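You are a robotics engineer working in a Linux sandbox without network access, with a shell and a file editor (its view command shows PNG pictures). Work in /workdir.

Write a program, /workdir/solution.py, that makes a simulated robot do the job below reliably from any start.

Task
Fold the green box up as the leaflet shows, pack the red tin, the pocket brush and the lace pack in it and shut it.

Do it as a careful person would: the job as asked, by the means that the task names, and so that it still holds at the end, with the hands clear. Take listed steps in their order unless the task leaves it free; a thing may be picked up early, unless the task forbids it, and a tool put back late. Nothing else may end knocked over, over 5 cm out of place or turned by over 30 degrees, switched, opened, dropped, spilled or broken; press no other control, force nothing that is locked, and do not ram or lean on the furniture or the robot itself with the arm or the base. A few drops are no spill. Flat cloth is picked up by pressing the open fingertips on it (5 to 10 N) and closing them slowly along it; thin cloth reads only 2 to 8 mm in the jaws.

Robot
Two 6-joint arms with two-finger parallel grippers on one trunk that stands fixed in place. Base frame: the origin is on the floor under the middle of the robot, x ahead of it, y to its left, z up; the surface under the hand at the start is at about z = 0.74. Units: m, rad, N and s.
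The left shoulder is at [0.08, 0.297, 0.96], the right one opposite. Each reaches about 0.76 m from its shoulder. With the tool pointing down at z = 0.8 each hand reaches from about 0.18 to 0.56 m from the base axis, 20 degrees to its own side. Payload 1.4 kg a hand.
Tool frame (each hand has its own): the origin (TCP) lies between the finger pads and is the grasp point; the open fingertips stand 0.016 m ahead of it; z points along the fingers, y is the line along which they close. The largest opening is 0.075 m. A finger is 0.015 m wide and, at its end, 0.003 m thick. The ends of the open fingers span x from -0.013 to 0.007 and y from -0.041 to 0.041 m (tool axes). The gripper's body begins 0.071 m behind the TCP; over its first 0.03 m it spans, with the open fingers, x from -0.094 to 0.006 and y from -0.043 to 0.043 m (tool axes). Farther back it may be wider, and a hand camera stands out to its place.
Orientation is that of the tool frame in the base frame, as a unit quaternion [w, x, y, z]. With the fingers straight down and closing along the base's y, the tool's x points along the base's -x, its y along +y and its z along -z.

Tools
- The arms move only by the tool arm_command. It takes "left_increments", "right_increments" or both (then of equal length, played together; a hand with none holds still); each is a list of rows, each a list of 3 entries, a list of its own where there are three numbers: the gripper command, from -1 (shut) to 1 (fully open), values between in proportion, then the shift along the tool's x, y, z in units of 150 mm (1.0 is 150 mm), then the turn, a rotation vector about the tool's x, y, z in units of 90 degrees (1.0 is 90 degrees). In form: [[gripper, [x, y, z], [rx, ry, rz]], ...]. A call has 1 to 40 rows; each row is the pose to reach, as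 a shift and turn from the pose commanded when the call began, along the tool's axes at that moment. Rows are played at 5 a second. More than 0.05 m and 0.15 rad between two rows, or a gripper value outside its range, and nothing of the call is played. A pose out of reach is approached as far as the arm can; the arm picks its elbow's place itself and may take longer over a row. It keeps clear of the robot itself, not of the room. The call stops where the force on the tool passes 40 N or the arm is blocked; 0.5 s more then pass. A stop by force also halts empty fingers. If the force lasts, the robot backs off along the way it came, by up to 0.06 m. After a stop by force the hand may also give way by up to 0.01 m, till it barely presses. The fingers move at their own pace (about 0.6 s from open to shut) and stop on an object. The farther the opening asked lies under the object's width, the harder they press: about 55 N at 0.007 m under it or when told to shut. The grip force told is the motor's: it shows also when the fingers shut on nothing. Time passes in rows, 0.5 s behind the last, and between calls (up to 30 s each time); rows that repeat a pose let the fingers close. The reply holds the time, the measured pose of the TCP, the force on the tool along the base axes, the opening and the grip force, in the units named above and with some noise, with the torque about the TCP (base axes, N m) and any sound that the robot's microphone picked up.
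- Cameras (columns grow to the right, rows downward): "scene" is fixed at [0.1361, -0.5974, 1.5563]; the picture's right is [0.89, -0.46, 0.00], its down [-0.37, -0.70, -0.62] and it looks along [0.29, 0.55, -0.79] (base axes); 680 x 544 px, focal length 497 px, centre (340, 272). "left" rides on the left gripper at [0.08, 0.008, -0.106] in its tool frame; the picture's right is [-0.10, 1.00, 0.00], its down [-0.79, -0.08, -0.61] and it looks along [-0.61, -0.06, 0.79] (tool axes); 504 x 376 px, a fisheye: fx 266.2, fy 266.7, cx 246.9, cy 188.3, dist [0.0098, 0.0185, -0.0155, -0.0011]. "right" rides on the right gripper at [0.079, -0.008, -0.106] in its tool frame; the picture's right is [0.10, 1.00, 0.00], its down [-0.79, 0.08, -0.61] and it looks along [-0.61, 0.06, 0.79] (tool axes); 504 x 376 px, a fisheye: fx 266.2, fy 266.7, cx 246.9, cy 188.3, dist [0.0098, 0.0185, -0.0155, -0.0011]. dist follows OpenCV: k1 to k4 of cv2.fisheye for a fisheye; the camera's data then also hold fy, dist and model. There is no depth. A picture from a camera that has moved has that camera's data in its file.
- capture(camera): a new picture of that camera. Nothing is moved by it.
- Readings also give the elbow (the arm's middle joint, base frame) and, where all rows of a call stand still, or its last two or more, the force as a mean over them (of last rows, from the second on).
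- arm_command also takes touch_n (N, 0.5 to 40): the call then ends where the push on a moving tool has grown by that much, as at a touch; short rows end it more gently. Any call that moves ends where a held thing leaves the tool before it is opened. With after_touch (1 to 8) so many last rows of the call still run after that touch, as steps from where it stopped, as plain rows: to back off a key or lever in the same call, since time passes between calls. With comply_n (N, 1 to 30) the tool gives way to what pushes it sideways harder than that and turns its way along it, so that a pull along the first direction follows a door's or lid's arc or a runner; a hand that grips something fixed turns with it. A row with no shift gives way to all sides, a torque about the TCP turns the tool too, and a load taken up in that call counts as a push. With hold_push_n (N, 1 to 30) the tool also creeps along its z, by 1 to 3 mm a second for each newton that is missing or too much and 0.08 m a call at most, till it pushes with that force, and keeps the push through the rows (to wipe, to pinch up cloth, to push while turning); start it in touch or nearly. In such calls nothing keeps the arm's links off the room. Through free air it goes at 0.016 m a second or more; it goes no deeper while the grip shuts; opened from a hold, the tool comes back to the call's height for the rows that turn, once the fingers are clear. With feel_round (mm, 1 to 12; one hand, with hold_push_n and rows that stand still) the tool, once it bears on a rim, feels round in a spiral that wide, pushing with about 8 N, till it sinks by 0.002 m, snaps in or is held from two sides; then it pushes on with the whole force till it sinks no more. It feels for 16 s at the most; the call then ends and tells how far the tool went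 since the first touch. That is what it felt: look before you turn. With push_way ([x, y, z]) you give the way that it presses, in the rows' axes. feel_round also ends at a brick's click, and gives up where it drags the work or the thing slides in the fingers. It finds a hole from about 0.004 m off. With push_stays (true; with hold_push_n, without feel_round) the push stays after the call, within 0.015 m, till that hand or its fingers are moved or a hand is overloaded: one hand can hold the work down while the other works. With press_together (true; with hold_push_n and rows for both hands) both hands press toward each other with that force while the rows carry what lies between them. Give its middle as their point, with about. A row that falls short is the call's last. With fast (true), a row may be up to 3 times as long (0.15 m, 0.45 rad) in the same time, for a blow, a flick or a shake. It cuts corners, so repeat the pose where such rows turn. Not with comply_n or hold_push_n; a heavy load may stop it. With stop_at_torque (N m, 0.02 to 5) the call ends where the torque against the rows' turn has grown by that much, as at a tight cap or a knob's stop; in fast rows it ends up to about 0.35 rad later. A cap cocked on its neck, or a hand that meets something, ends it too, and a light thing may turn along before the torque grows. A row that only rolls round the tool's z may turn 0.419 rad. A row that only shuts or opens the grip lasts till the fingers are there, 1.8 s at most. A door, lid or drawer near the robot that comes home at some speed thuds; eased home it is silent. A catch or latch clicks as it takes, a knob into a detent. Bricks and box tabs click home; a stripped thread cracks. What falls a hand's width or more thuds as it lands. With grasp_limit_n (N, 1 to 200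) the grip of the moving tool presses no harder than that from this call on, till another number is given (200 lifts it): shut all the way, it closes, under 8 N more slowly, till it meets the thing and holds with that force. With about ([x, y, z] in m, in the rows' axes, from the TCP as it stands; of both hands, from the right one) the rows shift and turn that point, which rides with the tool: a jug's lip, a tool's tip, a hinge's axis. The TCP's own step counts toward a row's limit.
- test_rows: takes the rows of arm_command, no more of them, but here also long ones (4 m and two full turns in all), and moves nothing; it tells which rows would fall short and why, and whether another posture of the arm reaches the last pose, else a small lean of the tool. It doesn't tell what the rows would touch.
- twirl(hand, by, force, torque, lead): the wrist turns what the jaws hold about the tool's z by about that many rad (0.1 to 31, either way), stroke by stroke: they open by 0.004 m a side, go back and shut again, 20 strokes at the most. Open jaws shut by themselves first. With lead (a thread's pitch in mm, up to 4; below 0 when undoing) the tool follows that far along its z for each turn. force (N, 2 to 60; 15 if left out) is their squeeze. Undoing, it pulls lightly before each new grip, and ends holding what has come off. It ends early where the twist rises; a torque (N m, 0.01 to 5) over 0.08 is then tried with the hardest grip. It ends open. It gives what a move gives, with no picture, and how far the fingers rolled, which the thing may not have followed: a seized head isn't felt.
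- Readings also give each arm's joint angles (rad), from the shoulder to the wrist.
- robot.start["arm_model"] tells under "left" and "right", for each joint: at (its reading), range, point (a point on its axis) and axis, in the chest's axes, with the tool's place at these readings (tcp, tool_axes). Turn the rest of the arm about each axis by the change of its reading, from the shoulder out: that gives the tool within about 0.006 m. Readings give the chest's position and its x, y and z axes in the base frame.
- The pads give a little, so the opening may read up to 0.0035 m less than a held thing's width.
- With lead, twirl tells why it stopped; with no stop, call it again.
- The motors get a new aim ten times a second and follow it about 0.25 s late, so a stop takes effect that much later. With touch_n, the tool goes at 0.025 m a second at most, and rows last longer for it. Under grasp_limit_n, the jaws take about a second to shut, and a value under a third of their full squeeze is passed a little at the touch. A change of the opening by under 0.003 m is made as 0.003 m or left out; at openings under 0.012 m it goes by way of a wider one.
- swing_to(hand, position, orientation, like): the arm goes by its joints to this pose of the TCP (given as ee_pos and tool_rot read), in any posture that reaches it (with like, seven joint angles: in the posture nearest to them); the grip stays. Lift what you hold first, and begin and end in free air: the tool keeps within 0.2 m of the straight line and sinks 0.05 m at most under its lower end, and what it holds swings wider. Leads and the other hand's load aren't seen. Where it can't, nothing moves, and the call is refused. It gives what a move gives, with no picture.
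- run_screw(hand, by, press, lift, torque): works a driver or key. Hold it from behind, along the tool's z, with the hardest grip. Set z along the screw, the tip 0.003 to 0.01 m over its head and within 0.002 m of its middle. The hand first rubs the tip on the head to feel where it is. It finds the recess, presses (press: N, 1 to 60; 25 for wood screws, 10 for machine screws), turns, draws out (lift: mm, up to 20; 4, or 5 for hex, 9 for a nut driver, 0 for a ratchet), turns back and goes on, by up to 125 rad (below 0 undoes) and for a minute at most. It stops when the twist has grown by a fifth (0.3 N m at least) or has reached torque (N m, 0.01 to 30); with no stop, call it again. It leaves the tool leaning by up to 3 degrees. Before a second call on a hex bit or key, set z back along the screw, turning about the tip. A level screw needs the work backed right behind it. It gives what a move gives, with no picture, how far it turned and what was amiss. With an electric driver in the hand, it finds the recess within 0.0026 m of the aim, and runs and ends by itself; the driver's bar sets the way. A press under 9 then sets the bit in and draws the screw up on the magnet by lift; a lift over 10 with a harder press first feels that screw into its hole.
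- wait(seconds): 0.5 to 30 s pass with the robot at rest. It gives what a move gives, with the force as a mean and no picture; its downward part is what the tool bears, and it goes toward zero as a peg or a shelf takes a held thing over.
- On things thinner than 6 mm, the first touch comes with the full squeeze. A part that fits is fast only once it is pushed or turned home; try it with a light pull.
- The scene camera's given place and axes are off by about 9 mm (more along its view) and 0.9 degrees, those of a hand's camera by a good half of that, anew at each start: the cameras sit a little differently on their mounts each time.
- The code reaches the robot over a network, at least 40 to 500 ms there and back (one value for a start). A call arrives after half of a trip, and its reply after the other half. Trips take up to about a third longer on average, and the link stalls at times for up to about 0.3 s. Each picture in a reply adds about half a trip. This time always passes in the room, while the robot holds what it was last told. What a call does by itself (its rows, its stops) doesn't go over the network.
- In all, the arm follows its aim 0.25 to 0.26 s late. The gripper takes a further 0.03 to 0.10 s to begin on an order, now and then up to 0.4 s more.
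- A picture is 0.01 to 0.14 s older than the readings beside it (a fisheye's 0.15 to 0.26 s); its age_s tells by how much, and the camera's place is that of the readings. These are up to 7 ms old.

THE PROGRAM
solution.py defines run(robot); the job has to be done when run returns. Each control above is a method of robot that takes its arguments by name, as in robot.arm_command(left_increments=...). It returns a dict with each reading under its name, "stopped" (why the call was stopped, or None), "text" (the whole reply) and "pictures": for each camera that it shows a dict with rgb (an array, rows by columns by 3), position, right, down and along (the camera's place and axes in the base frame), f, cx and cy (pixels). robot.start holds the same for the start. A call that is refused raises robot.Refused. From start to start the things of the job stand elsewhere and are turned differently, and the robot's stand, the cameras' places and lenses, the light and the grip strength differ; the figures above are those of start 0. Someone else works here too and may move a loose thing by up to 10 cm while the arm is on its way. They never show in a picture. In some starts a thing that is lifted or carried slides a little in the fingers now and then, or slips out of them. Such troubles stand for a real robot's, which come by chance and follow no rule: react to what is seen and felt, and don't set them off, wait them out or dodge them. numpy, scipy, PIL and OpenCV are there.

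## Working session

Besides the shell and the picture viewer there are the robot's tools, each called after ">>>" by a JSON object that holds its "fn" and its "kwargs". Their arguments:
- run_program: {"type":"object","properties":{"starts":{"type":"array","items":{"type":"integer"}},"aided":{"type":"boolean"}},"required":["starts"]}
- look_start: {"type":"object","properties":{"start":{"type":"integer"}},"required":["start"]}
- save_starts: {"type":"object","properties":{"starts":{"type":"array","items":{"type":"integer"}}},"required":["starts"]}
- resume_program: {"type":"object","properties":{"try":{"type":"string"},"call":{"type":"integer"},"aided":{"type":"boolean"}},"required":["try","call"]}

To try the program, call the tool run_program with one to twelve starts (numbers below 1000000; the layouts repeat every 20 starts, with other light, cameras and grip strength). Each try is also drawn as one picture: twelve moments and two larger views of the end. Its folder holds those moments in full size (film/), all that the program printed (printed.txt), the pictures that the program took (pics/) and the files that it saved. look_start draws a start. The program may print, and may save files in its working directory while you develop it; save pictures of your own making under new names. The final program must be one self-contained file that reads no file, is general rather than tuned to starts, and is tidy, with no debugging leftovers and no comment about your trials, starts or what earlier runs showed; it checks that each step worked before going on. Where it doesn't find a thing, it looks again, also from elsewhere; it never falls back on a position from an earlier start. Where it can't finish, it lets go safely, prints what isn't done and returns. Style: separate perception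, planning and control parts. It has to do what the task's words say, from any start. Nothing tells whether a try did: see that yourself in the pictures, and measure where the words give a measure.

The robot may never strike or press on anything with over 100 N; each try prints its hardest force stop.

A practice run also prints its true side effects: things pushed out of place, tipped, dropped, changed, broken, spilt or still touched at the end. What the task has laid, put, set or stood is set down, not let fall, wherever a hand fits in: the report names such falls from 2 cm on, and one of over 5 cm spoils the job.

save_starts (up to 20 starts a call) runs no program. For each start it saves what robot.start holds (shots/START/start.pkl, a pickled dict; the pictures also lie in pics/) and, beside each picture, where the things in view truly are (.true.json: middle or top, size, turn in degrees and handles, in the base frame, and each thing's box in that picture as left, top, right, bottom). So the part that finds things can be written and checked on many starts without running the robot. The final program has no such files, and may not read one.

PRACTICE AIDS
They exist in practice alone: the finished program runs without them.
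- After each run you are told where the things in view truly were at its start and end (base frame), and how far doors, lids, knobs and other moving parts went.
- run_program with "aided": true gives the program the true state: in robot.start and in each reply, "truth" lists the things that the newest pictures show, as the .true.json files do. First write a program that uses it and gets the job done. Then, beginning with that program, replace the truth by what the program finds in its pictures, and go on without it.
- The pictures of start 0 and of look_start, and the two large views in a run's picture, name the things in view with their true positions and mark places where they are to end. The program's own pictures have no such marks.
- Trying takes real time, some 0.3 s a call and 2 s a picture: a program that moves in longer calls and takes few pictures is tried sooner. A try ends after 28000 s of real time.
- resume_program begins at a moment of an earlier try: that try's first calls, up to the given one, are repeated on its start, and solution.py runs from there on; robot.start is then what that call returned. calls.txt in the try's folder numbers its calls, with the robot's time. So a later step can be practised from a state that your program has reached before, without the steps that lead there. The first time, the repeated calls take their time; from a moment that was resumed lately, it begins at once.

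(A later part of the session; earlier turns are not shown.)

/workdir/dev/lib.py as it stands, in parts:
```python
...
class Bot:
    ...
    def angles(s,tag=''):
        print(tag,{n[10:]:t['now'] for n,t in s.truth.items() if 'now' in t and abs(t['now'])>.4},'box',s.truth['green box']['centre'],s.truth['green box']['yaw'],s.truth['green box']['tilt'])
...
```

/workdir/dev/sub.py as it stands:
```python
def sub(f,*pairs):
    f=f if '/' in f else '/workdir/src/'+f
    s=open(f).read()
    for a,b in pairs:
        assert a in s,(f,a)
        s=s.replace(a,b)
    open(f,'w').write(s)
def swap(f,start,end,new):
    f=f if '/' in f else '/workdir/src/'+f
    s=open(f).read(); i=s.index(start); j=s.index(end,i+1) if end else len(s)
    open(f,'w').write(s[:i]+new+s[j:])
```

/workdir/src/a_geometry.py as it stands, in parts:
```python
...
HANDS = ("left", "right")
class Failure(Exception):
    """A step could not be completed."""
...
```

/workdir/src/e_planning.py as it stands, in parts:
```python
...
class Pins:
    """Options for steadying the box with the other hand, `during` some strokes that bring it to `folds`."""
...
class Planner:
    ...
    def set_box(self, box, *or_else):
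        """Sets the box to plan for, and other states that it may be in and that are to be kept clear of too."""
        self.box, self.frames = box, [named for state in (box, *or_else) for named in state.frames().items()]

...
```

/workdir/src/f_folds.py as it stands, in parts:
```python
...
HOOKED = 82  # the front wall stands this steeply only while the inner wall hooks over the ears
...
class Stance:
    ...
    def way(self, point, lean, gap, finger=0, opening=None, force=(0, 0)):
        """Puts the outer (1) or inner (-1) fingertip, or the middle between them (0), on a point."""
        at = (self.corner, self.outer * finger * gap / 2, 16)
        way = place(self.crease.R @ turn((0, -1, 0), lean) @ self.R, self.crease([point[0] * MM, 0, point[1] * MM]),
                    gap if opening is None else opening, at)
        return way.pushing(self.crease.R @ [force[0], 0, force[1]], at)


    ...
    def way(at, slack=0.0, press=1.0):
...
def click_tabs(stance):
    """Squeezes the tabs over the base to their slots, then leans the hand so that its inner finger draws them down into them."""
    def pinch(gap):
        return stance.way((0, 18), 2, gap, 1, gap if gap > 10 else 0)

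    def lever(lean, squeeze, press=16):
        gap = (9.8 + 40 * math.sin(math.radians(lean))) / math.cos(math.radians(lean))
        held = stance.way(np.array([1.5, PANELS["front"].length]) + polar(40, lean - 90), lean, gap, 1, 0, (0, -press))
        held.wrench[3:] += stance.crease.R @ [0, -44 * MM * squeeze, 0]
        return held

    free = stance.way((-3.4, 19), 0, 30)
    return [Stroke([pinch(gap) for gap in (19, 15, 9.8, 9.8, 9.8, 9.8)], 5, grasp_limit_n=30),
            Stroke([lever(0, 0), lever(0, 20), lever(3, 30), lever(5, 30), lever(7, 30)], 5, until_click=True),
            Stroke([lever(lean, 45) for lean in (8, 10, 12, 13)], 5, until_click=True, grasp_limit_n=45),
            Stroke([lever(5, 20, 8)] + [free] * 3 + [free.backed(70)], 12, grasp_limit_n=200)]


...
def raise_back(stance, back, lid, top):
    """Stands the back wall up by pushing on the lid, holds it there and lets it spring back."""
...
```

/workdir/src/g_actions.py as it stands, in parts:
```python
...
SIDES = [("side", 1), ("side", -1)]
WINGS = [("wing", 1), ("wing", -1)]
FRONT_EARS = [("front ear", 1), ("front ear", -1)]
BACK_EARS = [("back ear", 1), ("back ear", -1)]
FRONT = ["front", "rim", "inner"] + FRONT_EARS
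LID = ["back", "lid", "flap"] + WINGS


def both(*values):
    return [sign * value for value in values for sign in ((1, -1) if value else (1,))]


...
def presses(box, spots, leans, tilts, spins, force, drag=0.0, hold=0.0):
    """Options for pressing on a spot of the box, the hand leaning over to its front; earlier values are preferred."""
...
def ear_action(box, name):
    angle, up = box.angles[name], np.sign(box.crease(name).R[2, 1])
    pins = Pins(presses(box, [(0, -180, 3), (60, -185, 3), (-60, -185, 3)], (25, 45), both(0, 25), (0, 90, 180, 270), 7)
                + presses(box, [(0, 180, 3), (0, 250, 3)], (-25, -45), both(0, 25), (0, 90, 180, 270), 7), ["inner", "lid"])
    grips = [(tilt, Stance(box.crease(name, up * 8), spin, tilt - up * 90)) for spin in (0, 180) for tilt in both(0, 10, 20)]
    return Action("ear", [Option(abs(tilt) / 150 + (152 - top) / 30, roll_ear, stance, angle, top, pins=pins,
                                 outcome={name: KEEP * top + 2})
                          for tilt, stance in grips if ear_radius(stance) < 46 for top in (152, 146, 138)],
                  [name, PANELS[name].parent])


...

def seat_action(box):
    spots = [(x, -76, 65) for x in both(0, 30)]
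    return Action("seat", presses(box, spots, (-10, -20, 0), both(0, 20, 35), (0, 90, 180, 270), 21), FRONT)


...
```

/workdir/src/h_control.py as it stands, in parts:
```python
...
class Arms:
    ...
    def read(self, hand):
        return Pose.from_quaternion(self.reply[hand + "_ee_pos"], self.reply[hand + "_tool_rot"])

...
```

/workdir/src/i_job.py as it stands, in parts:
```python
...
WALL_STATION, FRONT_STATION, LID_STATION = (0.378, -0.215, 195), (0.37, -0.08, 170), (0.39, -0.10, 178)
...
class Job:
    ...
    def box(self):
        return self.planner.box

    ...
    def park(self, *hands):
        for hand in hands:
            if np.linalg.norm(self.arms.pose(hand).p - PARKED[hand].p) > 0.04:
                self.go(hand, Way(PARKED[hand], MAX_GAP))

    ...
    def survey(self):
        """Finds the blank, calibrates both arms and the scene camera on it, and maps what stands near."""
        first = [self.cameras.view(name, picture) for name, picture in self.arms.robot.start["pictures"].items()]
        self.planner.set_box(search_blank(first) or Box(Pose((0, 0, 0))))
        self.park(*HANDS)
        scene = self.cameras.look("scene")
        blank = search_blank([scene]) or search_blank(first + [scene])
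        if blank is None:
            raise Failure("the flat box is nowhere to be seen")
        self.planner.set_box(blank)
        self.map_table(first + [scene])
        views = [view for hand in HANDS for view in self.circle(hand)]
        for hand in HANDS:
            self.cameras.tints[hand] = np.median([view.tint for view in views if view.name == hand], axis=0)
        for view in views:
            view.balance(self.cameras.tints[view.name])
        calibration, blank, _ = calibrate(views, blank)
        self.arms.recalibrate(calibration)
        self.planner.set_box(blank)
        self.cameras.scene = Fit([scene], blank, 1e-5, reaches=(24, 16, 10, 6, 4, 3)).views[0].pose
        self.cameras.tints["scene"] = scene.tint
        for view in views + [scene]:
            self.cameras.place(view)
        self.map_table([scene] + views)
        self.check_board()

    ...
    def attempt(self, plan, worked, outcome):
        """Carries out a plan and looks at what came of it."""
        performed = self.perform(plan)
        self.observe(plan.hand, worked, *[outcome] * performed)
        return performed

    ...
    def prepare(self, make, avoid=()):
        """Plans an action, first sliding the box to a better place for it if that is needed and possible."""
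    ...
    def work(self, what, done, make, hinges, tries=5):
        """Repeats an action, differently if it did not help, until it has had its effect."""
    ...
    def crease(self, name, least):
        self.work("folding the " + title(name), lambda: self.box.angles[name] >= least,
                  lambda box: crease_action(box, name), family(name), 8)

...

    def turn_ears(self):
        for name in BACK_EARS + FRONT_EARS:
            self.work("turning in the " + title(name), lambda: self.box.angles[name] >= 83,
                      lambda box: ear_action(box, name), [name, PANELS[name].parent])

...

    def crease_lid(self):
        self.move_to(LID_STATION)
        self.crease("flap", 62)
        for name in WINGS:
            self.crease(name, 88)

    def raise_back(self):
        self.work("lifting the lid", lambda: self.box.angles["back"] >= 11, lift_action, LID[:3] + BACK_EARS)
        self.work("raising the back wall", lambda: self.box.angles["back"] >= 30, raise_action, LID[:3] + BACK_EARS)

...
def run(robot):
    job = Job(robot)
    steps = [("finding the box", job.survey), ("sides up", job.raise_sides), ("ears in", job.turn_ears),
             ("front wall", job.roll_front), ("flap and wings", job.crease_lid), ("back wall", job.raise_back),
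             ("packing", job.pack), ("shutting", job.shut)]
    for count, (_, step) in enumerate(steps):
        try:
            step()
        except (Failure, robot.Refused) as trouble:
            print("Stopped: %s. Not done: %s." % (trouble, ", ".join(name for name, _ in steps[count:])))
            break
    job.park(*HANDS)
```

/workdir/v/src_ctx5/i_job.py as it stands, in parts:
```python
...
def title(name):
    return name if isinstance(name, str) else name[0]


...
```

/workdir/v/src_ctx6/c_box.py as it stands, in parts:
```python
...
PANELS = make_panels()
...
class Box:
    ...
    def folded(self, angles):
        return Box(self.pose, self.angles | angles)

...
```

>>> {"fn": "resume_program", "kwargs": {"try": "057_start8", "call": 453, "aided": true}}

```text
start 8: the program ran to its end; ended at 1205 s after 71 calls; force stops 0; side effects: none; picture: runs/063_start8/film.png
truly, at the start (base frame, m): green box middle [0.483, -0.056, 0.741], turned -165.0 degrees; red tin middle [0.542, 0.251, 0.757], turned -106.0 degrees; green box inside top [0.483, -0.058, 0.743], turned -165.0 degrees; pocket brush middle [0.624, 0.228, 0.758], turned -106.0 degrees; lace pack middle [0.701, 0.206, 0.756], turned -106.0 degrees; green box right side middle [0.367, -0.089, 0.741], turned to -0.0 degrees (shut 90.0, open 0.0); green box right front ear middle [0.338, 0.015, 0.741], turned to -0.0 degrees (shut 90.0, open 0.0); green box inner wall middle [0.436, 0.112, 0.741], turned to -0.0 degrees (shut 90.0, open 0.0); green box wall top middle [0.445, 0.082, 0.741], turned to -0.0 degrees (shut 90.0, open 0.0); green box right back ear middle [0.395, -0.192, 0.741], turned to 0.0 degrees (shut 90.0, open 0.0); green box front wall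 middle [0.453, 0.05, 0.741], turned to -0.0 degrees (shut 90.0, open 0.0); goods board middle [0.614, 0.231, 0.744], turned -106.0 degrees; green box left front ear middle [0.57, 0.079, 0.741], turned to -0.0 degrees (shut 90.0, open 0.0); green box back wall middle [0.512, -0.163, 0.741], turned to -0.0 degrees (shut 90.0, open 0.0); green box right lid wing middle [0.436, -0.297, 0.741], turned to 0.0 degrees (shut 90.0, open 0.0); green box left side middle [0.599, -0.024, 0.741], turned to 0.0 degrees (shut 90.0, open 0.0)
truly, at the end (base frame, m): green box middle [0.365, 0.018, 0.742], turned 169.0 degrees; red tin middle [0.542, 0.251, 0.757], turned -106.0 degrees; green box inside top [0.365, 0.016, 0.743], turned 169.0 degrees; pocket brush middle [0.624, 0.228, 0.758], turned -106.0 degrees; lace pack middle [0.701, 0.206, 0.756], turned -106.0 degrees; green box wall top middle [0.38, 0.095, 0.8], turned to 79.5 degrees (shut 90.0, open 0.0); green box right back ear middle [0.29, -0.048, 0.77], turned to 89.3 degrees (shut 90.0, open 0.0); green box inner wall middle [0.38, 0.091, 0.772], turned to 99.6 degrees (shut 90.0, open 0.0); green box front wall middle [0.381, 0.098, 0.771], turned to 89.6 degrees (shut 90.0, open 0.0); green box right front ear middle [0.32, 0.106, 0.77], turned to 89.6 degrees (shut 90.0, open 0.0); green box right side middle [0.276, 0.035, 0.771], turned to 91.2 degrees (shut 90.0, open 0.0); green box back wall middle [0.344, -0.091, 0.742], turned to -0.0 degrees (shut 90.0, open 0.0); green box left front ear middle [0.441, 0.083, 0.771], turned to 89.6 degrees (shut 90.0, open 0.0); green box left back ear middle [0.411, -0.072, 0.771], turned to 89.0 degrees (shut 90.0, open 0.0); green box left side middle [0.455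, 0.0, 0.771], turned to 89.8 degrees (shut 90.0, open 0.0); green box lid middle [0.323, -0.195, 0.741], turned to 0.0 degrees (shut 90.0, open 0.0)
truly, parts that move: green box right side turns from 90 (shut) to 0 (open) degrees: -0 at the start, -0 to 154 on the way, 91.2 at the end; green box right front ear turns from 90 (shut) to 0 (open) degrees: -0 at the start, -49.8 to 151.5 on the way, 89.6 at the end; green box inner wall turns from 90 (shut) to 0 (open) degrees: -0 at the start, -0 to 110 on the way, 99.6 at the end; green box wall top turns from 90 (shut) to 0 (open) degrees: -0 at the start, -3.7 to 98.2 on the way, 79.5 at the end; green box right back ear turns from 90 (shut) to 0 (open) degrees: 0 at the start, -50.1 to 151.8 on the way, 89.3 at the end; green box front wall turns from 90 (shut) to 0 (open) degrees: -0 at the start, -1.4 to 90.9 on the way, 89.6 at the end; green box left front ear turns from 90 (shut) to 0 (open) degrees: -0 at the start, -31.1 to 151.3 on the way, 89.6 at the end; green box back wall turns from 90 (shut) to 0 (open) degrees: -0 at the start, -1.2 to 1.1 on the way, -0 at the end
nearest ck /workdir/ck/1100.4_0.232_0.469_0.990_0.364_0.017_0.919.pkl
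ck 462 left 0 0.90
0 -0 0 17 in 129,0 lag 0,3 out 129,0 box 0,0,-0 c0
1 90 6 25 in -21,98 lag -1,3 out -21,98 box 0,0,-0 c0
2 49 1 18 in 92,29 lag -0,1 out 92,29 box 0,0,-0 c0
3 89 1 18 in 1,70 lag 1,1 out 24,59 box 0,-1,-0 c0
4 91 76 30 in -27,55 lag -13,-1 out -3,52 box 0,0,-0 c0
part 91 77 34 in -33,50 lag -5,5 out -2,49 box 0,0,-0 c0
5 90 97 62 in -24,17 lag -2,-1 out 2,18 box 0,0,-0 c0
6 90 70 110 in -11,18 lag -6,0 out 0,19 box 0,0,-0 c0
7 90 79 102 in -8,15 lag -7,-2 out 3,16 box -1,-1,-0 c0
8 90 80 101 in -7,18 lag -8,1 out 3,19 box -1,-1,-0 c2
9 90 80 100 in -18,86 lag 1,-3 out 12,86 box -0,-3,-0 c2
```

>>> {"fn": "resume_program", "kwargs": {"try": "057_start3", "call": 476, "aided": true}}

```text
start 3: the program ran to its end; ended at 1278 s after 68 calls; force stops 0; side effects: wj box front is still touched; wj box inner is still touched; picture: runs/064_start3/film.png
truly, at the start (base frame, m): green box middle [0.519, -0.04, 0.741], turned 143.0 degrees; red tin middle [0.589, 0.328, 0.757], turned 96.0 degrees; green box inside top [0.518, -0.042, 0.743], turned 143.0 degrees; pocket brush middle [0.504, 0.319, 0.758], turned 96.0 degrees; lace pack middle [0.424, 0.311, 0.756], turned 96.0 degrees; green box right back ear middle [0.358, -0.054, 0.741], turned to 0.0 degrees (shut 90.0, open 0.0); green box right lid wing middle [0.3, -0.151, 0.741], turned to 0.0 degrees (shut 90.0, open 0.0); green box right side middle [0.423, 0.032, 0.741], turned to -0.0 degrees (shut 90.0, open 0.0); green box back wall middle [0.453, -0.129, 0.741], turned to -0.0 degrees (shut 90.0, open 0.0); green box lid middle [0.39, -0.213, 0.741], turned to 0.0 degrees (shut 90.0, open 0.0); green box right front ear middle [0.488, 0.118, 0.741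], turned to -0.0 degrees (shut 90.0, open 0.0); green box lid flap middle [0.329, -0.294, 0.741], turned to 0.0 degrees (shut 90.0, open 0.0); green box front wall middle [0.586, 0.048, 0.741], turned to -0.0 degrees (shut 90.0, open 0.0); green box left lid wing middle [0.475, -0.282, 0.741], turned to 0.0 degrees (shut 90.0, open 0.0); green box left back ear middle [0.551, -0.199, 0.741], turned to 0.0 degrees (shut 90.0, open 0.0); green box wall top middle [0.605, 0.074, 0.741], turned to -0.0 degrees (shut 90.0, open 0.0)
truly, at the end (base frame, m): green box middle [0.356, -0.103, 0.8], turned -161.0 degrees; red tin middle [0.589, 0.328, 0.757], turned 96.0 degrees; green box inside top [0.356, -0.105, 0.801], turned -161.0 degrees; pocket brush middle [0.504, 0.319, 0.758], turned 96.0 degrees; lace pack middle [0.424, 0.311, 0.756], turned 96.0 degrees; green box front wall middle [0.331, -0.031, 0.842], turned to 89.0 degrees (shut 90.0, open 0.0); green box inner wall middle [0.336, -0.046, 0.847], turned to 115.3 degrees (shut 90.0, open 0.0); green box wall top middle [0.334, -0.038, 0.873], turned to 42.9 degrees (shut 90.0, open 0.0); green box right back ear middle [0.325, -0.21, 0.813], turned to 71.5 degrees (shut 90.0, open 0.0); green box right front ear middle [0.274, -0.054, 0.841], turned to 89.6 degrees (shut 90.0, open 0.0); green box back wall middle [0.39, -0.207, 0.781], turned to -0.5 degrees (shut 90.0, open 0.0); green box right side middle [0.271, -0.137, 0.828], turned to 90.9 degrees (shut 90.0, open 0.0); green box left back ear middle [0.441, -0.162, 0.815], turned to 88.7 degrees (shut 90.0, open 0.0); green box left side middle [0.444, -0.079, 0.828], turned to 90.3 degrees (shut 90.0, open 0.0); green box lid middle [0.424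, -0.305, 0.763], turned to 0.2 degrees (shut 90.0, open 0.0); green box right lid wing middle [0.321, -0.343, 0.762], turned to 0.2 degrees (shut 90.0, open 0.0)
truly, parts that move: green box right back ear turns from 90 (shut) to 0 (open) degrees: 0 at the start, 0 to 87.8 on the way, 71.5 at the end; green box right lid wing turns from 90 (shut) to 0 (open) degrees: 0 at the start, 0 to 0.2 on the way, 0.2 at the end; green box right side turns from 90 (shut) to 0 (open) degrees: -0 at the start, -0 to 91.8 on the way, 90.9 at the end; green box back wall turns from 90 (shut) to 0 (open) degrees: -0 at the start, -0.6 to 4.9 on the way, -0.5 at the end; green box lid turns from 90 (shut) to 0 (open) degrees: 0 at the start, 0 to 1.6 on the way, 0.2 at the end; green box right front ear turns from 90 (shut) to 0 (open) degrees: -0 at the start, -0 to 90.1 on the way, 89.6 at the end; green box lid flap turns from 90 (shut) to 0 (open) degrees: 0 at the start, 0 to 0.3 on the way, 0.3 at the end; green box front wall turns from 90 (shut) to 0 (open) degrees: -0 at the start, -0 to 90.6 on the way, 89 at the end
nearest ck /workdir/ck/1146.4_0.237_0.457_0.988_0.353_-0.025_0.915.pkl
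ck 501 left 0 0.75
0 52 34 84 in -17,64 lag 4,1 out 43,30 box 0,0,-0 c0
1 83 34 84 in -55,79 lag 4,-3 out 5,46 box 0,0,-0 c0
2 90 34 84 in -43,51 lag -2,0 out -0,48 box 0,0,-0 c0
part 88 36 90 in -31,49 lag -2,4 out 2,48 box 0,0,-0 c0
3 90 45 118 in -21,18 lag -0,-0 out 1,18 box 0,0,-0 c0
4 90 57 122 in -9,17 lag -4,-0 out 0,18 box 0,0,-0 c0
5 90 61 118 in -5,13 lag -4,-4 out 6,15 box 0,0,-0 c0
6 90 63 117 in -7,23 lag -8,6 out 4,25 box -2,2,-1 c0
7 89 43 115 in -15,81 lag 3,-8 out 14,81 box -0,-14,-0 c0
```

```bash
cd /workdir && sed -n 1,330p src/d_vision.py
```

```text
# =============================================================================
# Perception
# =============================================================================

FINGERTIP_MARKS = np.array([[6.4, -39, 16], [6.4, 39, 16]]) * MM


class View:
    """One picture with its lens and the best known pose of its camera."""

    def __init__(self, picture, name, tint=None):
        self.name, self.rgb = name, np.asarray(picture["rgb"])
        u, _, vt = np.linalg.svd(np.column_stack([picture["right"], picture["down"], picture["along"]]))
        self.given = self.pose = Pose(picture["position"], u @ vt)
        self.focal = np.array([picture["f"], picture.get("fy", picture["f"])], float)
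        self.centre = np.array([picture["cx"], picture["cy"]], float)
        self.lens = np.array(picture["dist"], float) if picture.get("model") == "fisheye" else None
        self.doubt = (0.02, 0.08)
        self.read = None
        self.blocked = np.zeros(self.rgb.shape[:2], np.float32)
        self.balance(self.table_tint() if tint is None else tint)

    def balance(self, tint):
        """Takes a colour cast out of the picture."""
        self.tint, self.colour = tint, (self.rgb / tint).astype(np.float32)
        r, g, b = self.colour.transpose(2, 0, 1)
        self.green = cv2.GaussianBlur(np.minimum(g - r, 2 * (g - b)) / (g + r + 14), (0, 0), 0.7)
        self.bright = cv2.GaussianBlur(np.ascontiguousarray(g), (0, 0), 0.6)

    def table_tint(self):
        """The colour in which the grey table shows."""
        pixels = self.project(grid((0.27, 0.6), (-0.55, 0.3), 0.01, TABLE_Z))
        colours = sample(self.rgb.astype(np.float32), pixels[self.shows(pixels)]) + 1
        tints = colours / colours[:, 1:2]
        tints = tints[(colours[:, 1] > 60) & (tints[:, 0] > 0.86) & (tints[:, 2] > 0.72)]
        return np.median(tints, axis=0) if len(tints) > 30 else np.ones(3)

    def stretch(self, angle):
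        a2 = angle * angle
        return 1 + a2 * (self.lens[0] + a2 * (self.lens[1] + a2 * (self.lens[2] + a2 * self.lens[3])))

    def project(self, points, pose=None):
        pose = pose or self.pose
        q = (np.asarray(points, float) - pose.p) @ pose.R
        if self.lens is None:
            return q[..., :2] / np.maximum(q[..., 2:], 1e-3) * self.focal + self.centre
        r = np.linalg.norm(q[..., :2], axis=-1) + 1e-12
        angle = np.minimum(np.arctan2(r, q[..., 2]), 1.5)
        return q[..., :2] * (angle * self.stretch(angle) / r)[..., None] * self.focal + self.centre

    def rays(self, pixels):
        m = (np.asarray(pixels, float) - self.centre) / self.focal
        r = np.linalg.norm(m, axis=-1) + 1e-12
        angle = np.arctan(r) if self.lens is None else np.minimum(r, 1.5)
        for _ in range(0 if self.lens is None else 5):
            angle = np.minimum(r / self.stretch(angle), 1.5)
        return np.concatenate([m * (np.sin(angle) / r)[..., None], np.cos(angle)[..., None]], -1) @ self.pose.R.T

    def block(self, centres, radii, own=False):
        """Marks the parts of the picture that some balls hide."""
        if own:
            kept = np.r_[:FINGER_COUNT + 15]
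            centres, radii = centres[kept], radii[kept] + np.where(kept < FINGER_COUNT, 2 * MM, 5 * MM)
        ring = np.radians(np.arange(0, 360, 30))
        ring = np.outer(np.cos(ring), self.pose.R[:, 0]) + np.outer(np.sin(ring), self.pose.R[:, 1])
        rims = self.project(centres[:, None] + ring * radii[:, None, None]).astype(np.int32)
        ahead = (centres - self.pose.p) @ self.pose.R[:, 2] > radii
        half = FINGER_COUNT // 2
        groups = [np.r_[:half], np.r_[half:2 * half], np.r_[2 * half:2 * half + 12]]
        groups += [np.r_[k - 1, k] for k in range(2 * half + 13, len(centres)) if k != 2 * half + 18]
        for group in groups:
            if ahead[group].any():
                cv2.fillConvexPoly(self.blocked, cv2.convexHull(rims[group[ahead[group]]].reshape(-1, 2)), 1.0)

    def block_slab(self, slab):
        corners = slab.pose(np.array(list(itertools.product((-1, 1), (-1, 1), (0.5, 1)))) * slab.half)
        cv2.fillConvexPoly(self.blocked, cv2.convexHull(np.clip(self.project(corners), -1e4, 1e4).astype(np.int32)), 1.0)

    def shows(self, pixels, border=4):
        height, width = self.blocked.shape
        inside = np.all((pixels > border) & (pixels < np.array([width, height]) - 1 - border), -1)
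        if self.lens is not None:
            inside &= np.linalg.norm((pixels - self.centre) / self.focal, axis=-1) < 1.06
        return inside & (sample(self.blocked, pixels) < 0.5)


def grid(xs, ys, step, z):
    x, y = np.meshgrid(np.arange(*xs, step), np.arange(*ys, step), indexing="ij")
    return np.stack([x, y, np.full(x.shape, z)], -1)


def sample(image, pixels):
    flat = np.asarray(pixels, np.float32).reshape(-1, 2)
    if not len(flat):
        return np.zeros(pixels.shape[:-1] + image.shape[2:], image.dtype)
    grid = np.resize(flat, (-(-len(flat) // 1024), 1024, 2))
    values = cv2.remap(image, grid[..., 0], grid[..., 1], cv2.INTER_LINEAR, borderMode=cv2.BORDER_REPLICATE)
    return values.reshape((-1,) + image.shape[2:])[:len(flat)].reshape(pixels.shape[:-1] + image.shape[2:])


def find_fingertips(views):
    """Pixels of the two open fingertips, from pictures of one hand over changing backgrounds."""
    bright = np.percentile([view.bright for view in views], 85, axis=0).astype(np.float32)
    tips = []
    for u, v in np.round(views[0].project(views[0].read(FINGERTIP_MARKS), views[0].given)).astype(int):
        window = cv2.resize(bright[v - 35:v + 45, u - 45:u + 45], None, fx=4, fy=4, interpolation=cv2.INTER_CUBIC)
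        dark = window < 0.55 * np.percentile(window, 5) + 0.45 * np.median(window[:80])
        _, labels, stats, _ = cv2.connectedComponentsWithStats(dark.astype(np.uint8))
        finger = labels == 1 + stats[1:, cv2.CC_STAT_AREA].argmax()
        top = np.flatnonzero(finger.sum(1) >= 8)[0]
        tips.append([(np.flatnonzero(finger[top + 8]).mean() + 0.5) / 4 - 45.5 + u, top / 4 - 35.5 + v])
    return np.array(tips)


class Outline:
    """Points on the box's edges in one view, matched to what the picture shows.

    Against the room an edge is a step from green to something else; against the box a cut edge is a brown line.
    """

    def __init__(self, view, box, reach):
        frames, parts = box.frames(), []
        for k, (name, frame) in enumerate(frames.items()):
            xyz, out = EDGES[name]
            eye = frame.inverse()(view.pose.p)
            facing, side = np.sum((eye - xyz) * out, 1) / np.sum((eye - xyz) ** 2, 1), UP * np.sign(eye[2])
            rim = xyz + np.outer(np.where((facing > 0) & (out @ frame.R[2] < 0.5), -0.5 * MM, 1.5 * MM), side)
            parts.append((np.full(len(xyz), k), rim, xyz, frame(rim), frame(xyz), CUT[name] * facing * CARD * view.focal[0],
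                          (out + np.outer(np.where(facing > 0, -0.1, 0.1), side)) @ frame.R.T,
                          out[:, [1, 0, 2]] * [-1, 1, 0] @ frame.R.T))
        panel, rim, middle, rims, middles, cut_width, outward, along = map(np.concatenate, zip(*parts))
        pixels = view.project(rims)
        tangent = view.project(rims + along * MM) - pixels
        normal = tangent[:, ::-1] * [1, -1] / (np.linalg.norm(tangent, axis=1)[:, None] + 1e-9)
        normal *= np.where(np.sum(normal * (view.project(rims + outward * MM) - pixels), 1) < 0, -1, 1)[:, None]

        def depth(chosen, aside):
            return cast(frames, view.pose.p, view.rays(pixels[chosen] + normal[chosen] * aside))[0]

        steps = np.flatnonzero(view.shows(pixels))
        lines = steps[(cut_width[steps] > 1.2) & (middles[steps, 2] > TABLE_Z + 9 * MM)]
        for aside in (1.5, 4.0, 7.0):
            steps = steps[np.isinf(depth(steps, aside)) & view.shows(pixels[steps] + normal[steps] * aside)]
        lines = np.setdiff1d(lines, steps)
        steps = steps[abs(depth(steps, -4.0) - np.linalg.norm(rims[steps] - view.pose.p, axis=1)) < 0.025]
        pixels[lines] = view.project(middles[lines])
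        for aside in (-4.0, 0.0, 4.0):
            behind = depth(lines, aside) - np.linalg.norm(middles[lines] - view.pose.p, axis=1)
            lines = lines[np.isfinite(behind) & (behind > (-8 if aside else -0.8) * MM)]
        kept = np.r_[steps, lines]
        found, shift = np.hstack([self.find_steps(view, pixels[steps], normal[steps], reach),
                                  self.find_lines(view, pixels[lines], normal[lines], reach)])
        found = found > 0
        self.view, self.expected, self.panel = view, len(kept), panel[kept[found]]
        self.pixels, self.found = pixels[kept], found
        self.local, self.normal = np.vstack([rim[steps], middle[lines]])[found], normal[kept[found]]
        self.target = pixels[kept[found]] + self.normal * shift[found, None]

    @staticmethod
    def find_steps(view, pixels, normal, reach):
        """The step from green to anything else that lies nearest along each normal."""
        steps = np.arange(-reach - 3, reach + 3.1, 0.5)
        green, rows = sample(view.green, pixels[:, None] + normal[:, None] * steps[:, None]), np.arange(len(pixels))
        drop = np.where((green[:, :-6] > 0.12) & (green[:, 6:] < 0.1), green[:, :-6] - green[:, 6:], 0)
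        drop *= np.exp(-0.5 * (steps[3:-3] / reach) ** 2)
        best = drop.argmax(1)
        window = best[:, None] + np.arange(6)
        weight = np.maximum(green[:, :-1] - green[:, 1:], 0)[rows[:, None], window] ** 2 + 1e-12
        shift = np.sum(weight * (steps[window] + 0.25), 1) / weight.sum(1) + 0.4
        edge = pixels + normal * shift[:, None]
        contrast = np.log((sample(view.bright, edge + normal * 3.5) + 7) / (sample(view.bright, edge - normal * 3) + 7))
        return (drop[rows, best] > 0.08) & (contrast > -0.55) & view.shows(edge + normal * 2), shift + 0.55 * contrast

    @staticmethod
    def find_lines(view, pixels, normal, reach):
        """The thin line between green faces that lies nearest along each normal."""
        steps = np.arange(-reach - 4, reach + 4.1, 0.5)
        green, rows = sample(view.green, pixels[:, None] + normal[:, None] * steps[:, None]), np.arange(len(pixels))
        flanks = np.minimum(np.minimum(green[:, :-16], green[:, 16:]), 0.17)
        dip = np.where(flanks > 0.07, flanks - green[:, 8:-8], 0) * np.exp(-0.5 * (steps[8:-8] / reach) ** 2)
        best = dip.argmax(1)
        window = best[:, None] + np.arange(3, 14)
        weight = np.maximum(flanks[rows, best, None] - green[rows[:, None], window], 0) ** 2 + 1e-12
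        return dip[rows, best] > 0.05, np.sum(weight * steps[window], 1) / weight.sum(1)

    def linearise(self, box, free):
        """Pixel errors and their slopes by the box's pose, the free hinges and the camera's pose."""
        frames, view = box.frames(), self.view
        R = np.array([frame.R for frame in frames.values()])[self.panel]
        points = np.einsum("nij,nj->ni", R, self.local) + np.array([frame.p for frame in frames.values()])[self.panel]
        pixels = view.project(points)
        slope = np.column_stack([np.sum((view.project(points + step) - pixels) * self.normal, 1) / 1e-5
                                 for step in np.eye(3) * 1e-5])
        by_box = [slope, np.cross(points - box.pose.p, slope)]
        for name in free:
            moved = np.array([name in hinges_above(other) for other in frames])[self.panel]
            frame, panel = frames[name], PANELS[name]
            by_box.append((np.cross(points - frame(panel.pivot), slope) @ frame.R @ panel.axis * moved)[:, None])
        by_camera = -np.hstack([slope, np.cross(points - view.pose.p, slope)])
        return np.sum((pixels - self.target) * self.normal, 1), np.hstack(by_box), by_camera


class Fit:
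    """Adjusts a box (and, a little, the cameras) until its outline lies on the edges in the views."""

    def __init__(self, views, box, slide, hinges=None, reaches=(16, 10, 6, 4, 3), tip=1e-4):
        hinges = hinges or {}
        self.views, self.free = [copy.copy(view) for view in views], list(hinges)
        spread = np.r_[slide, slide, tip / 10, tip, tip, slide * 8, np.radians(list(hinges.values())),
                       np.repeat([view.doubt for view in views], 3)]
        own = 6 + len(hinges)
        x = np.zeros(len(spread))

        def apply():
            self.box = Box(box.pose.nudged(x[:6]), box.angles | {
                name: box.angles[name] + math.degrees(change) for name, change in zip(hinges, x[6:own])})
            for k, view in enumerate(self.views):
                view.pose = views[k].pose.nudged(x[own + 6 * k:own + 6 * k + 6])

        apply()
        for reach in reaches:
            self.outlines = [Outline(view, self.box, reach) for view in self.views]
            noise = max(reach / 5, 0.5)
            for _ in range(3):
                self.information, gradient, self.errors = np.diag(spread ** -2.0), x / spread ** 2, []
                for k, outline in enumerate(self.outlines):
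                    error, by_box, by_camera = outline.linearise(self.box, self.free)
                    slopes = np.zeros((len(error), len(x)))
                    slopes[:, :own], slopes[:, own + 6 * k:own + 6 * k + 6] = by_box, by_camera
                    weighted = slopes.T / (2 * noise * (1 + (error / noise) ** 2)) ** 2
                    self.information += weighted @ slopes
                    gradient += weighted @ error
                    self.errors.append(error)
                x = x - np.linalg.solve(self.information, gradient)
                apply()
        self.covariance = np.linalg.inv(self.information)
        self.doubt = dict(zip(hinges, np.degrees(np.sqrt(np.diag(self.covariance)[6:own]))))
        self.matched = sum(np.sum(abs(error) < 1.5) for error in self.errors)
        self.expected = sum(outline.expected for outline in self.outlines)
        self.sound = self.matched > max(0.58 * self.expected, 80)


def search_box(views, box):
    """The box at the coarse pose, within a hand's breadth of its own, at which it covers the green in the pictures."""
    frames, pose = box.frames(), box.pose
    within, without = (np.vstack([frame(EDGES[name][0][::3] + EDGES[name][1][::3] * out) for name, frame in frames.items()])
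                       for out in (-7 * MM, 9 * MM))
    shifts = grid((-0.14, 0.141), (-0.14, 0.141), 0.01, 0).reshape(-1, 1, 3)
    best = (-np.inf, pose)
    for yaw in range(-42, 43, 6):
        turned, scores = Pose.hinge(pose.p, UP * math.radians(yaw)), 0
        for view in views:
            free = without[np.isinf(cast(frames, view.pose.p, without - view.pose.p)[0])]
            for points, weight in ((within, 1), (free, -1.5)):
                scores += weight * votes([view], turned(points) + shifts, lambda view: (view.green > 0.1) - 0.5).sum(1)
        best = max(best, (scores.max(), (turned @ pose).shifted(shifts[scores.argmax(), 0])), key=lambda found: found[0])
    return Box(best[1], box.angles)


class Shading:
    """Counts the pixels of a view that speak against a state of the box. Card is green, and dark where it stands."""

    def __init__(self, view, box):
        height, width = view.green.shape
        pixels = grid((0, width), (0, height), 4 if view.name in HANDS else 3, 0)[..., :2].reshape(-1, 2).astype(float)
        pixels = pixels[view.shows(pixels)]
        rays = view.rays(pixels)
        aside = box.pose.inverse()(view.pose.p + rays * ((TABLE_Z + 0.03 - view.pose.p[2]) / np.minimum(rays[:, 2:], -1e-3)))
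        near = (np.all(abs(aside[:, :2] - [0, 0.07]) < [0.19, 0.31], 1)
                | (np.linalg.norm(np.cross(box.at(0, 80, 70) - view.pose.p, rays), axis=1) < 0.19))
        self.origin, self.rays = view.pose.p, rays[near]
        green, bright = sample(view.green, pixels[near]) > 0.1, sample(view.bright, pixels[near])
        bright = bright / np.percentile(bright[green], 85) if green.any() else bright
        foreign = ~green * np.clip(bright, 0.1, 1)
        self.costs = green * 1.0, foreign + green * (bright > 0.75) * 0.7, foreign

    def cast(self, frames):
        return cast(frames, self.origin, self.rays)

    def cost(self, frames, rest=(np.inf, 0)):
        """`rest` is what was cast for the other panels."""
        depth, upness = self.cast(frames)
        upness = np.where(depth < rest[0], upness, rest[1])
        room, steep, level = self.costs
        share = np.clip((upness - 0.1) / 0.2, 0, 1)
        return np.where(np.isinf(np.minimum(depth, rest[0])), room, steep + share * (level - steep)).sum()


def search_hinge(shadings, box, name):
    """The angle of a hinge that suits the pictures best, and by how much it beats the present one."""
    moved = family(name)
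    rests = [shading.cast({key: frame for key, frame in box.frames().items() if key not in moved}) for shading in shadings]
    angles, costs = [box.angles[name], *range(-48 if "ear" in title(name) else 0, 101, 8)], []
    for angle in angles:
        frames = {key: frame for key, frame in box.folded({name: angle}).frames().items() if key in moved}
        costs.append(sum(shading.cost(frames, rest) for shading, rest in zip(shadings, rests)))
    return angles[np.argmin(costs)], costs[0] - min(costs)


def track(views, guesses, worked, fixed):
    """The best fit of the box after some hinges were worked on, starting from guesses and searching where they fail."""
    def fit(box, reaches=(16, 10, 6, 4, 3)):
        loose = {name: 3 for name in HINGES if abs(box.angles[name]) > 8} | dict.fromkeys(worked, 12)
        return Fit(views, box, 0.008, {name: loose[name] for name in loose if name not in fixed}, reaches)

    def better(*rivals):
        return min(rivals, key=lambda found: sum(shading.cost(found.box.frames()) for shading in shadings)
                   - found.matched - 15 * (found is rivals[0]))

    fits = [fit(guess) for guess in guesses]
    if not any(found.sound for found in fits):
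        fits += [fit(search_box(views, guess)) for guess in guesses]
    shadings = [Shading(view, max(fits, key=lambda found: found.matched).box) for view in views]
    best = better(*fits)
    for name in HINGES:
        angle, gain = (0, 0) if name in fixed else search_hinge(shadings, best.box, name)
        if gain > (20 if name in worked else 60) and abs(angle - best.box.angles[name]) > 10:
            best = better(best, fit(best.box.folded({name: angle}), (10, 6, 4, 3)))
    return best


def calibrate(views, blank):
    """Both arms' errors and the blank's pose, from hand pictures of the flat blank."""
    sights, marks = [], []
    for view in views:
        fit = Fit([view], blank, 1e-5, reaches=(40, 30, 24, 16, 10, 6, 4, 3))
        if fit.matched >= 50 and fit.matched > 0.45 * fit.expected:
            noise = fit.covariance[6:, 6:] + np.diag([0.5 * MM] * 3 + [0.002] * 3) ** 2
            sights.append((view, Posture(view.name, view.read), blank.pose.inverse() @ fit.views[0].pose,
                           np.linalg.cholesky(np.linalg.inv(noise)).T))
```

```bash
cd /workdir && python3 - <<'EOF'
exec(open('dev/sub.py').read())
sub('f_folds.py',('free = stance.way((-3.4, 19), 0, 30)','free = stance.way((-6, 22), 0, 75)'),('[lever(5, 20, 8)] + [free] * 3','[lever(5, 20, 8), stance.way((-3.4, 19), 0, 25)] + [free] * 3'))
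sub('g_actions.py',('''def seat_action(box):''','''def seat_action(box, force):'''),('(0, 90, 180, 270), 21), FRONT)','(0, 90, 180, 270), force), FRONT)'),
('''    pins = Pins(presses(box, [(0, -180, 3), (60, -185, 3), (-60, -185, 3)], (25, 45), both(0, 25), (0, 90, 180, 270), 7)
                + presses(box, [(0, 180, 3), (0, 250, 3)], (-25, -45), both(0, 25), (0, 90, 180, 270), 7), ["inner", "lid"])''',
'''    spots = [(0, -180, 3), (60, -185, 3), (-60, -185, 3)] if box.angles["front"] < HOOKED else [(x, -78, 62) for x in both(0, 50)]
    pins = Pins(presses(box, spots, (25, 45), both(0, 25), SPINS, 7)
                + presses(box, [(0, 180, 3), (0, 250, 3)], (-25, -45), both(0, 25), SPINS, 7), FRONT + ["lid"])'''),
('(0, 90, 180, 270)','SPINS'),('LID = ["back", "lid", "flap"] + WINGS\n','LID = ["back", "lid", "flap"] + WINGS\nSPINS = (0, 90, 180, 270)\n'))
swap('i_job.py','    def turn_ears','    def crease_lid','''    def turn_in(self, ears, least):
        for name in ears:
            self.work("turning in the " + title(name), lambda: self.box.angles[name] >= least,
                      lambda box: ear_action(box, name), [name, PANELS[name].parent])

    def turn_ears(self):
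        self.turn_in(BACK_EARS + FRONT_EARS, 83)
        self.turn_in(FRONT_EARS, 79)

    def roll_front(self):
        self.crease("inner", 14)
        self.station, self.arms.clicks = FRONT_STATION, 0
        for force in (21, 26, 30, 30):
            self.work("rolling the front wall over", lambda: self.box.angles["front"] >= HOOKED, roll_action, FRONT)
            seated = self.attempt(self.prepare(lambda box: seat_action(box, force)), FRONT, self.box)
            if seated and self.box.angles["front"] >= HOOKED:
                if self.arms.clicks >= 2:
                    break
                self.attempt(self.prepare(roll_action), FRONT, self.box)
        if self.box.angles["front"] < HOOKED:
            raise Failure("the front wall does not stay up")
        if self.arms.clicks < 2:
            print("The front wall's tabs were not heard to click home.")
        self.locked = FRONT + SIDES
        self.planner.set_box(self.box.folded(dict.fromkeys(self.locked, 90)))

''')
sub('i_job.py',('''    def raise_back(self):
''','''    def raise_back(self):
        self.turn_in(BACK_EARS, 79)
'''),('''    job.park(*HANDS)
''','''    for hand in HANDS:
        try:
            job.park(hand)
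        except (Failure, robot.Refused) as trouble:
            print("The %s hand could not be taken back: %s." % (hand, trouble))
'''))
EOF
tail -22 src/i_job.py; grep -n "seat_action\|roll_action" dev/dry.py; sh dev/mk.sh x1; cat dev/lay.py | head -30
```

```text
        self.work("shutting the lid", lambda: self.box.angles["lid"] + self.box.angles["back"] > 174, shut_action,
                  ["lid", "back", "flap"])


def run(robot):
    job = Job(robot)
    steps = [("finding the box", job.survey), ("sides up", job.raise_sides), ("ears in", job.turn_ears),
             ("front wall", job.roll_front), ("flap and wings", job.crease_lid), ("back wall", job.raise_back),
             ("packing", job.pack), ("shutting", job.shut)]
    for count, (_, step) in enumerate(steps):
        try:
            step()
        except (Failure, robot.Refused) as trouble:
            print("Stopped: %s. Not done: %s." % (trouble, ", ".join(name for name, _ in steps[count:])))
            break
    for hand in HANDS:
        try:
            job.park(hand)
        except (Failure, robot.Refused) as trouble:
            print("The %s hand could not be taken back: %s." % (hand, trouble))


exec(open('/workdir/dev/all.py').read())
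import json
ims=[]
for n in range(20):
    st=pickle.load(open(f'/workdir/shots/{n}/start.pkl','rb'))
    T={}
    for c in('left','right','scene'):
        T|={t['name']:t for t in json.load(open(f'/workdir/shots/{n}/pics/000_{c}.true.json')) if isinstance(t,dict)}
    v=View(st['pictures']['scene'],'scene')
    k=280; X,Y=np.meshgrid(1.0-np.arange(280)/k,0.55-np.arange(360)/k,indexing='ij')
    uv=v.project(np.stack([X,Y,0*X+.74],-1)); im=sample(v.rgb,uv)[...,::-1].copy(); im[~v.shows(uv)]=0
    px=lambda p:(int((0.55-p[1])*k),int((1-p[0])*k))
    b=T.get('green box')
    if b:
        box=Box(Pose.planar(*b['centre'][:2],.74,b['yaw']))
        for nm,f in box.frames().items(): cv2.polylines(im,[np.array([px(f([*q,0])) for q in PANELS[nm].outline])],True,(0,255,255),1)
    g=T.get('goods board')
    if g:
        P=Pose.planar(*g['centre'],g['yaw']); cv2.polylines(im,[np.array([px(P([a*g['size'][0]/2,c*g['size'][1]/2,0])) for a,c in((1,1),(1,-1),(-1,-1),(-1,1))])],True,(0,0,255),1)
    for h in HANDS: cv2.circle(im,px(ARM_BASE[h]),int(.53*k),(255,0,0),1)
    cv2.putText(im,str(n),(4,20),0,.7,(0,255,255),2); ims.append(im)
cv2.imwrite('/workdir/v/lay.png',np.vstack([np.hstack(ims[i:i+5]) for i in range(0,20,5)]))
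```

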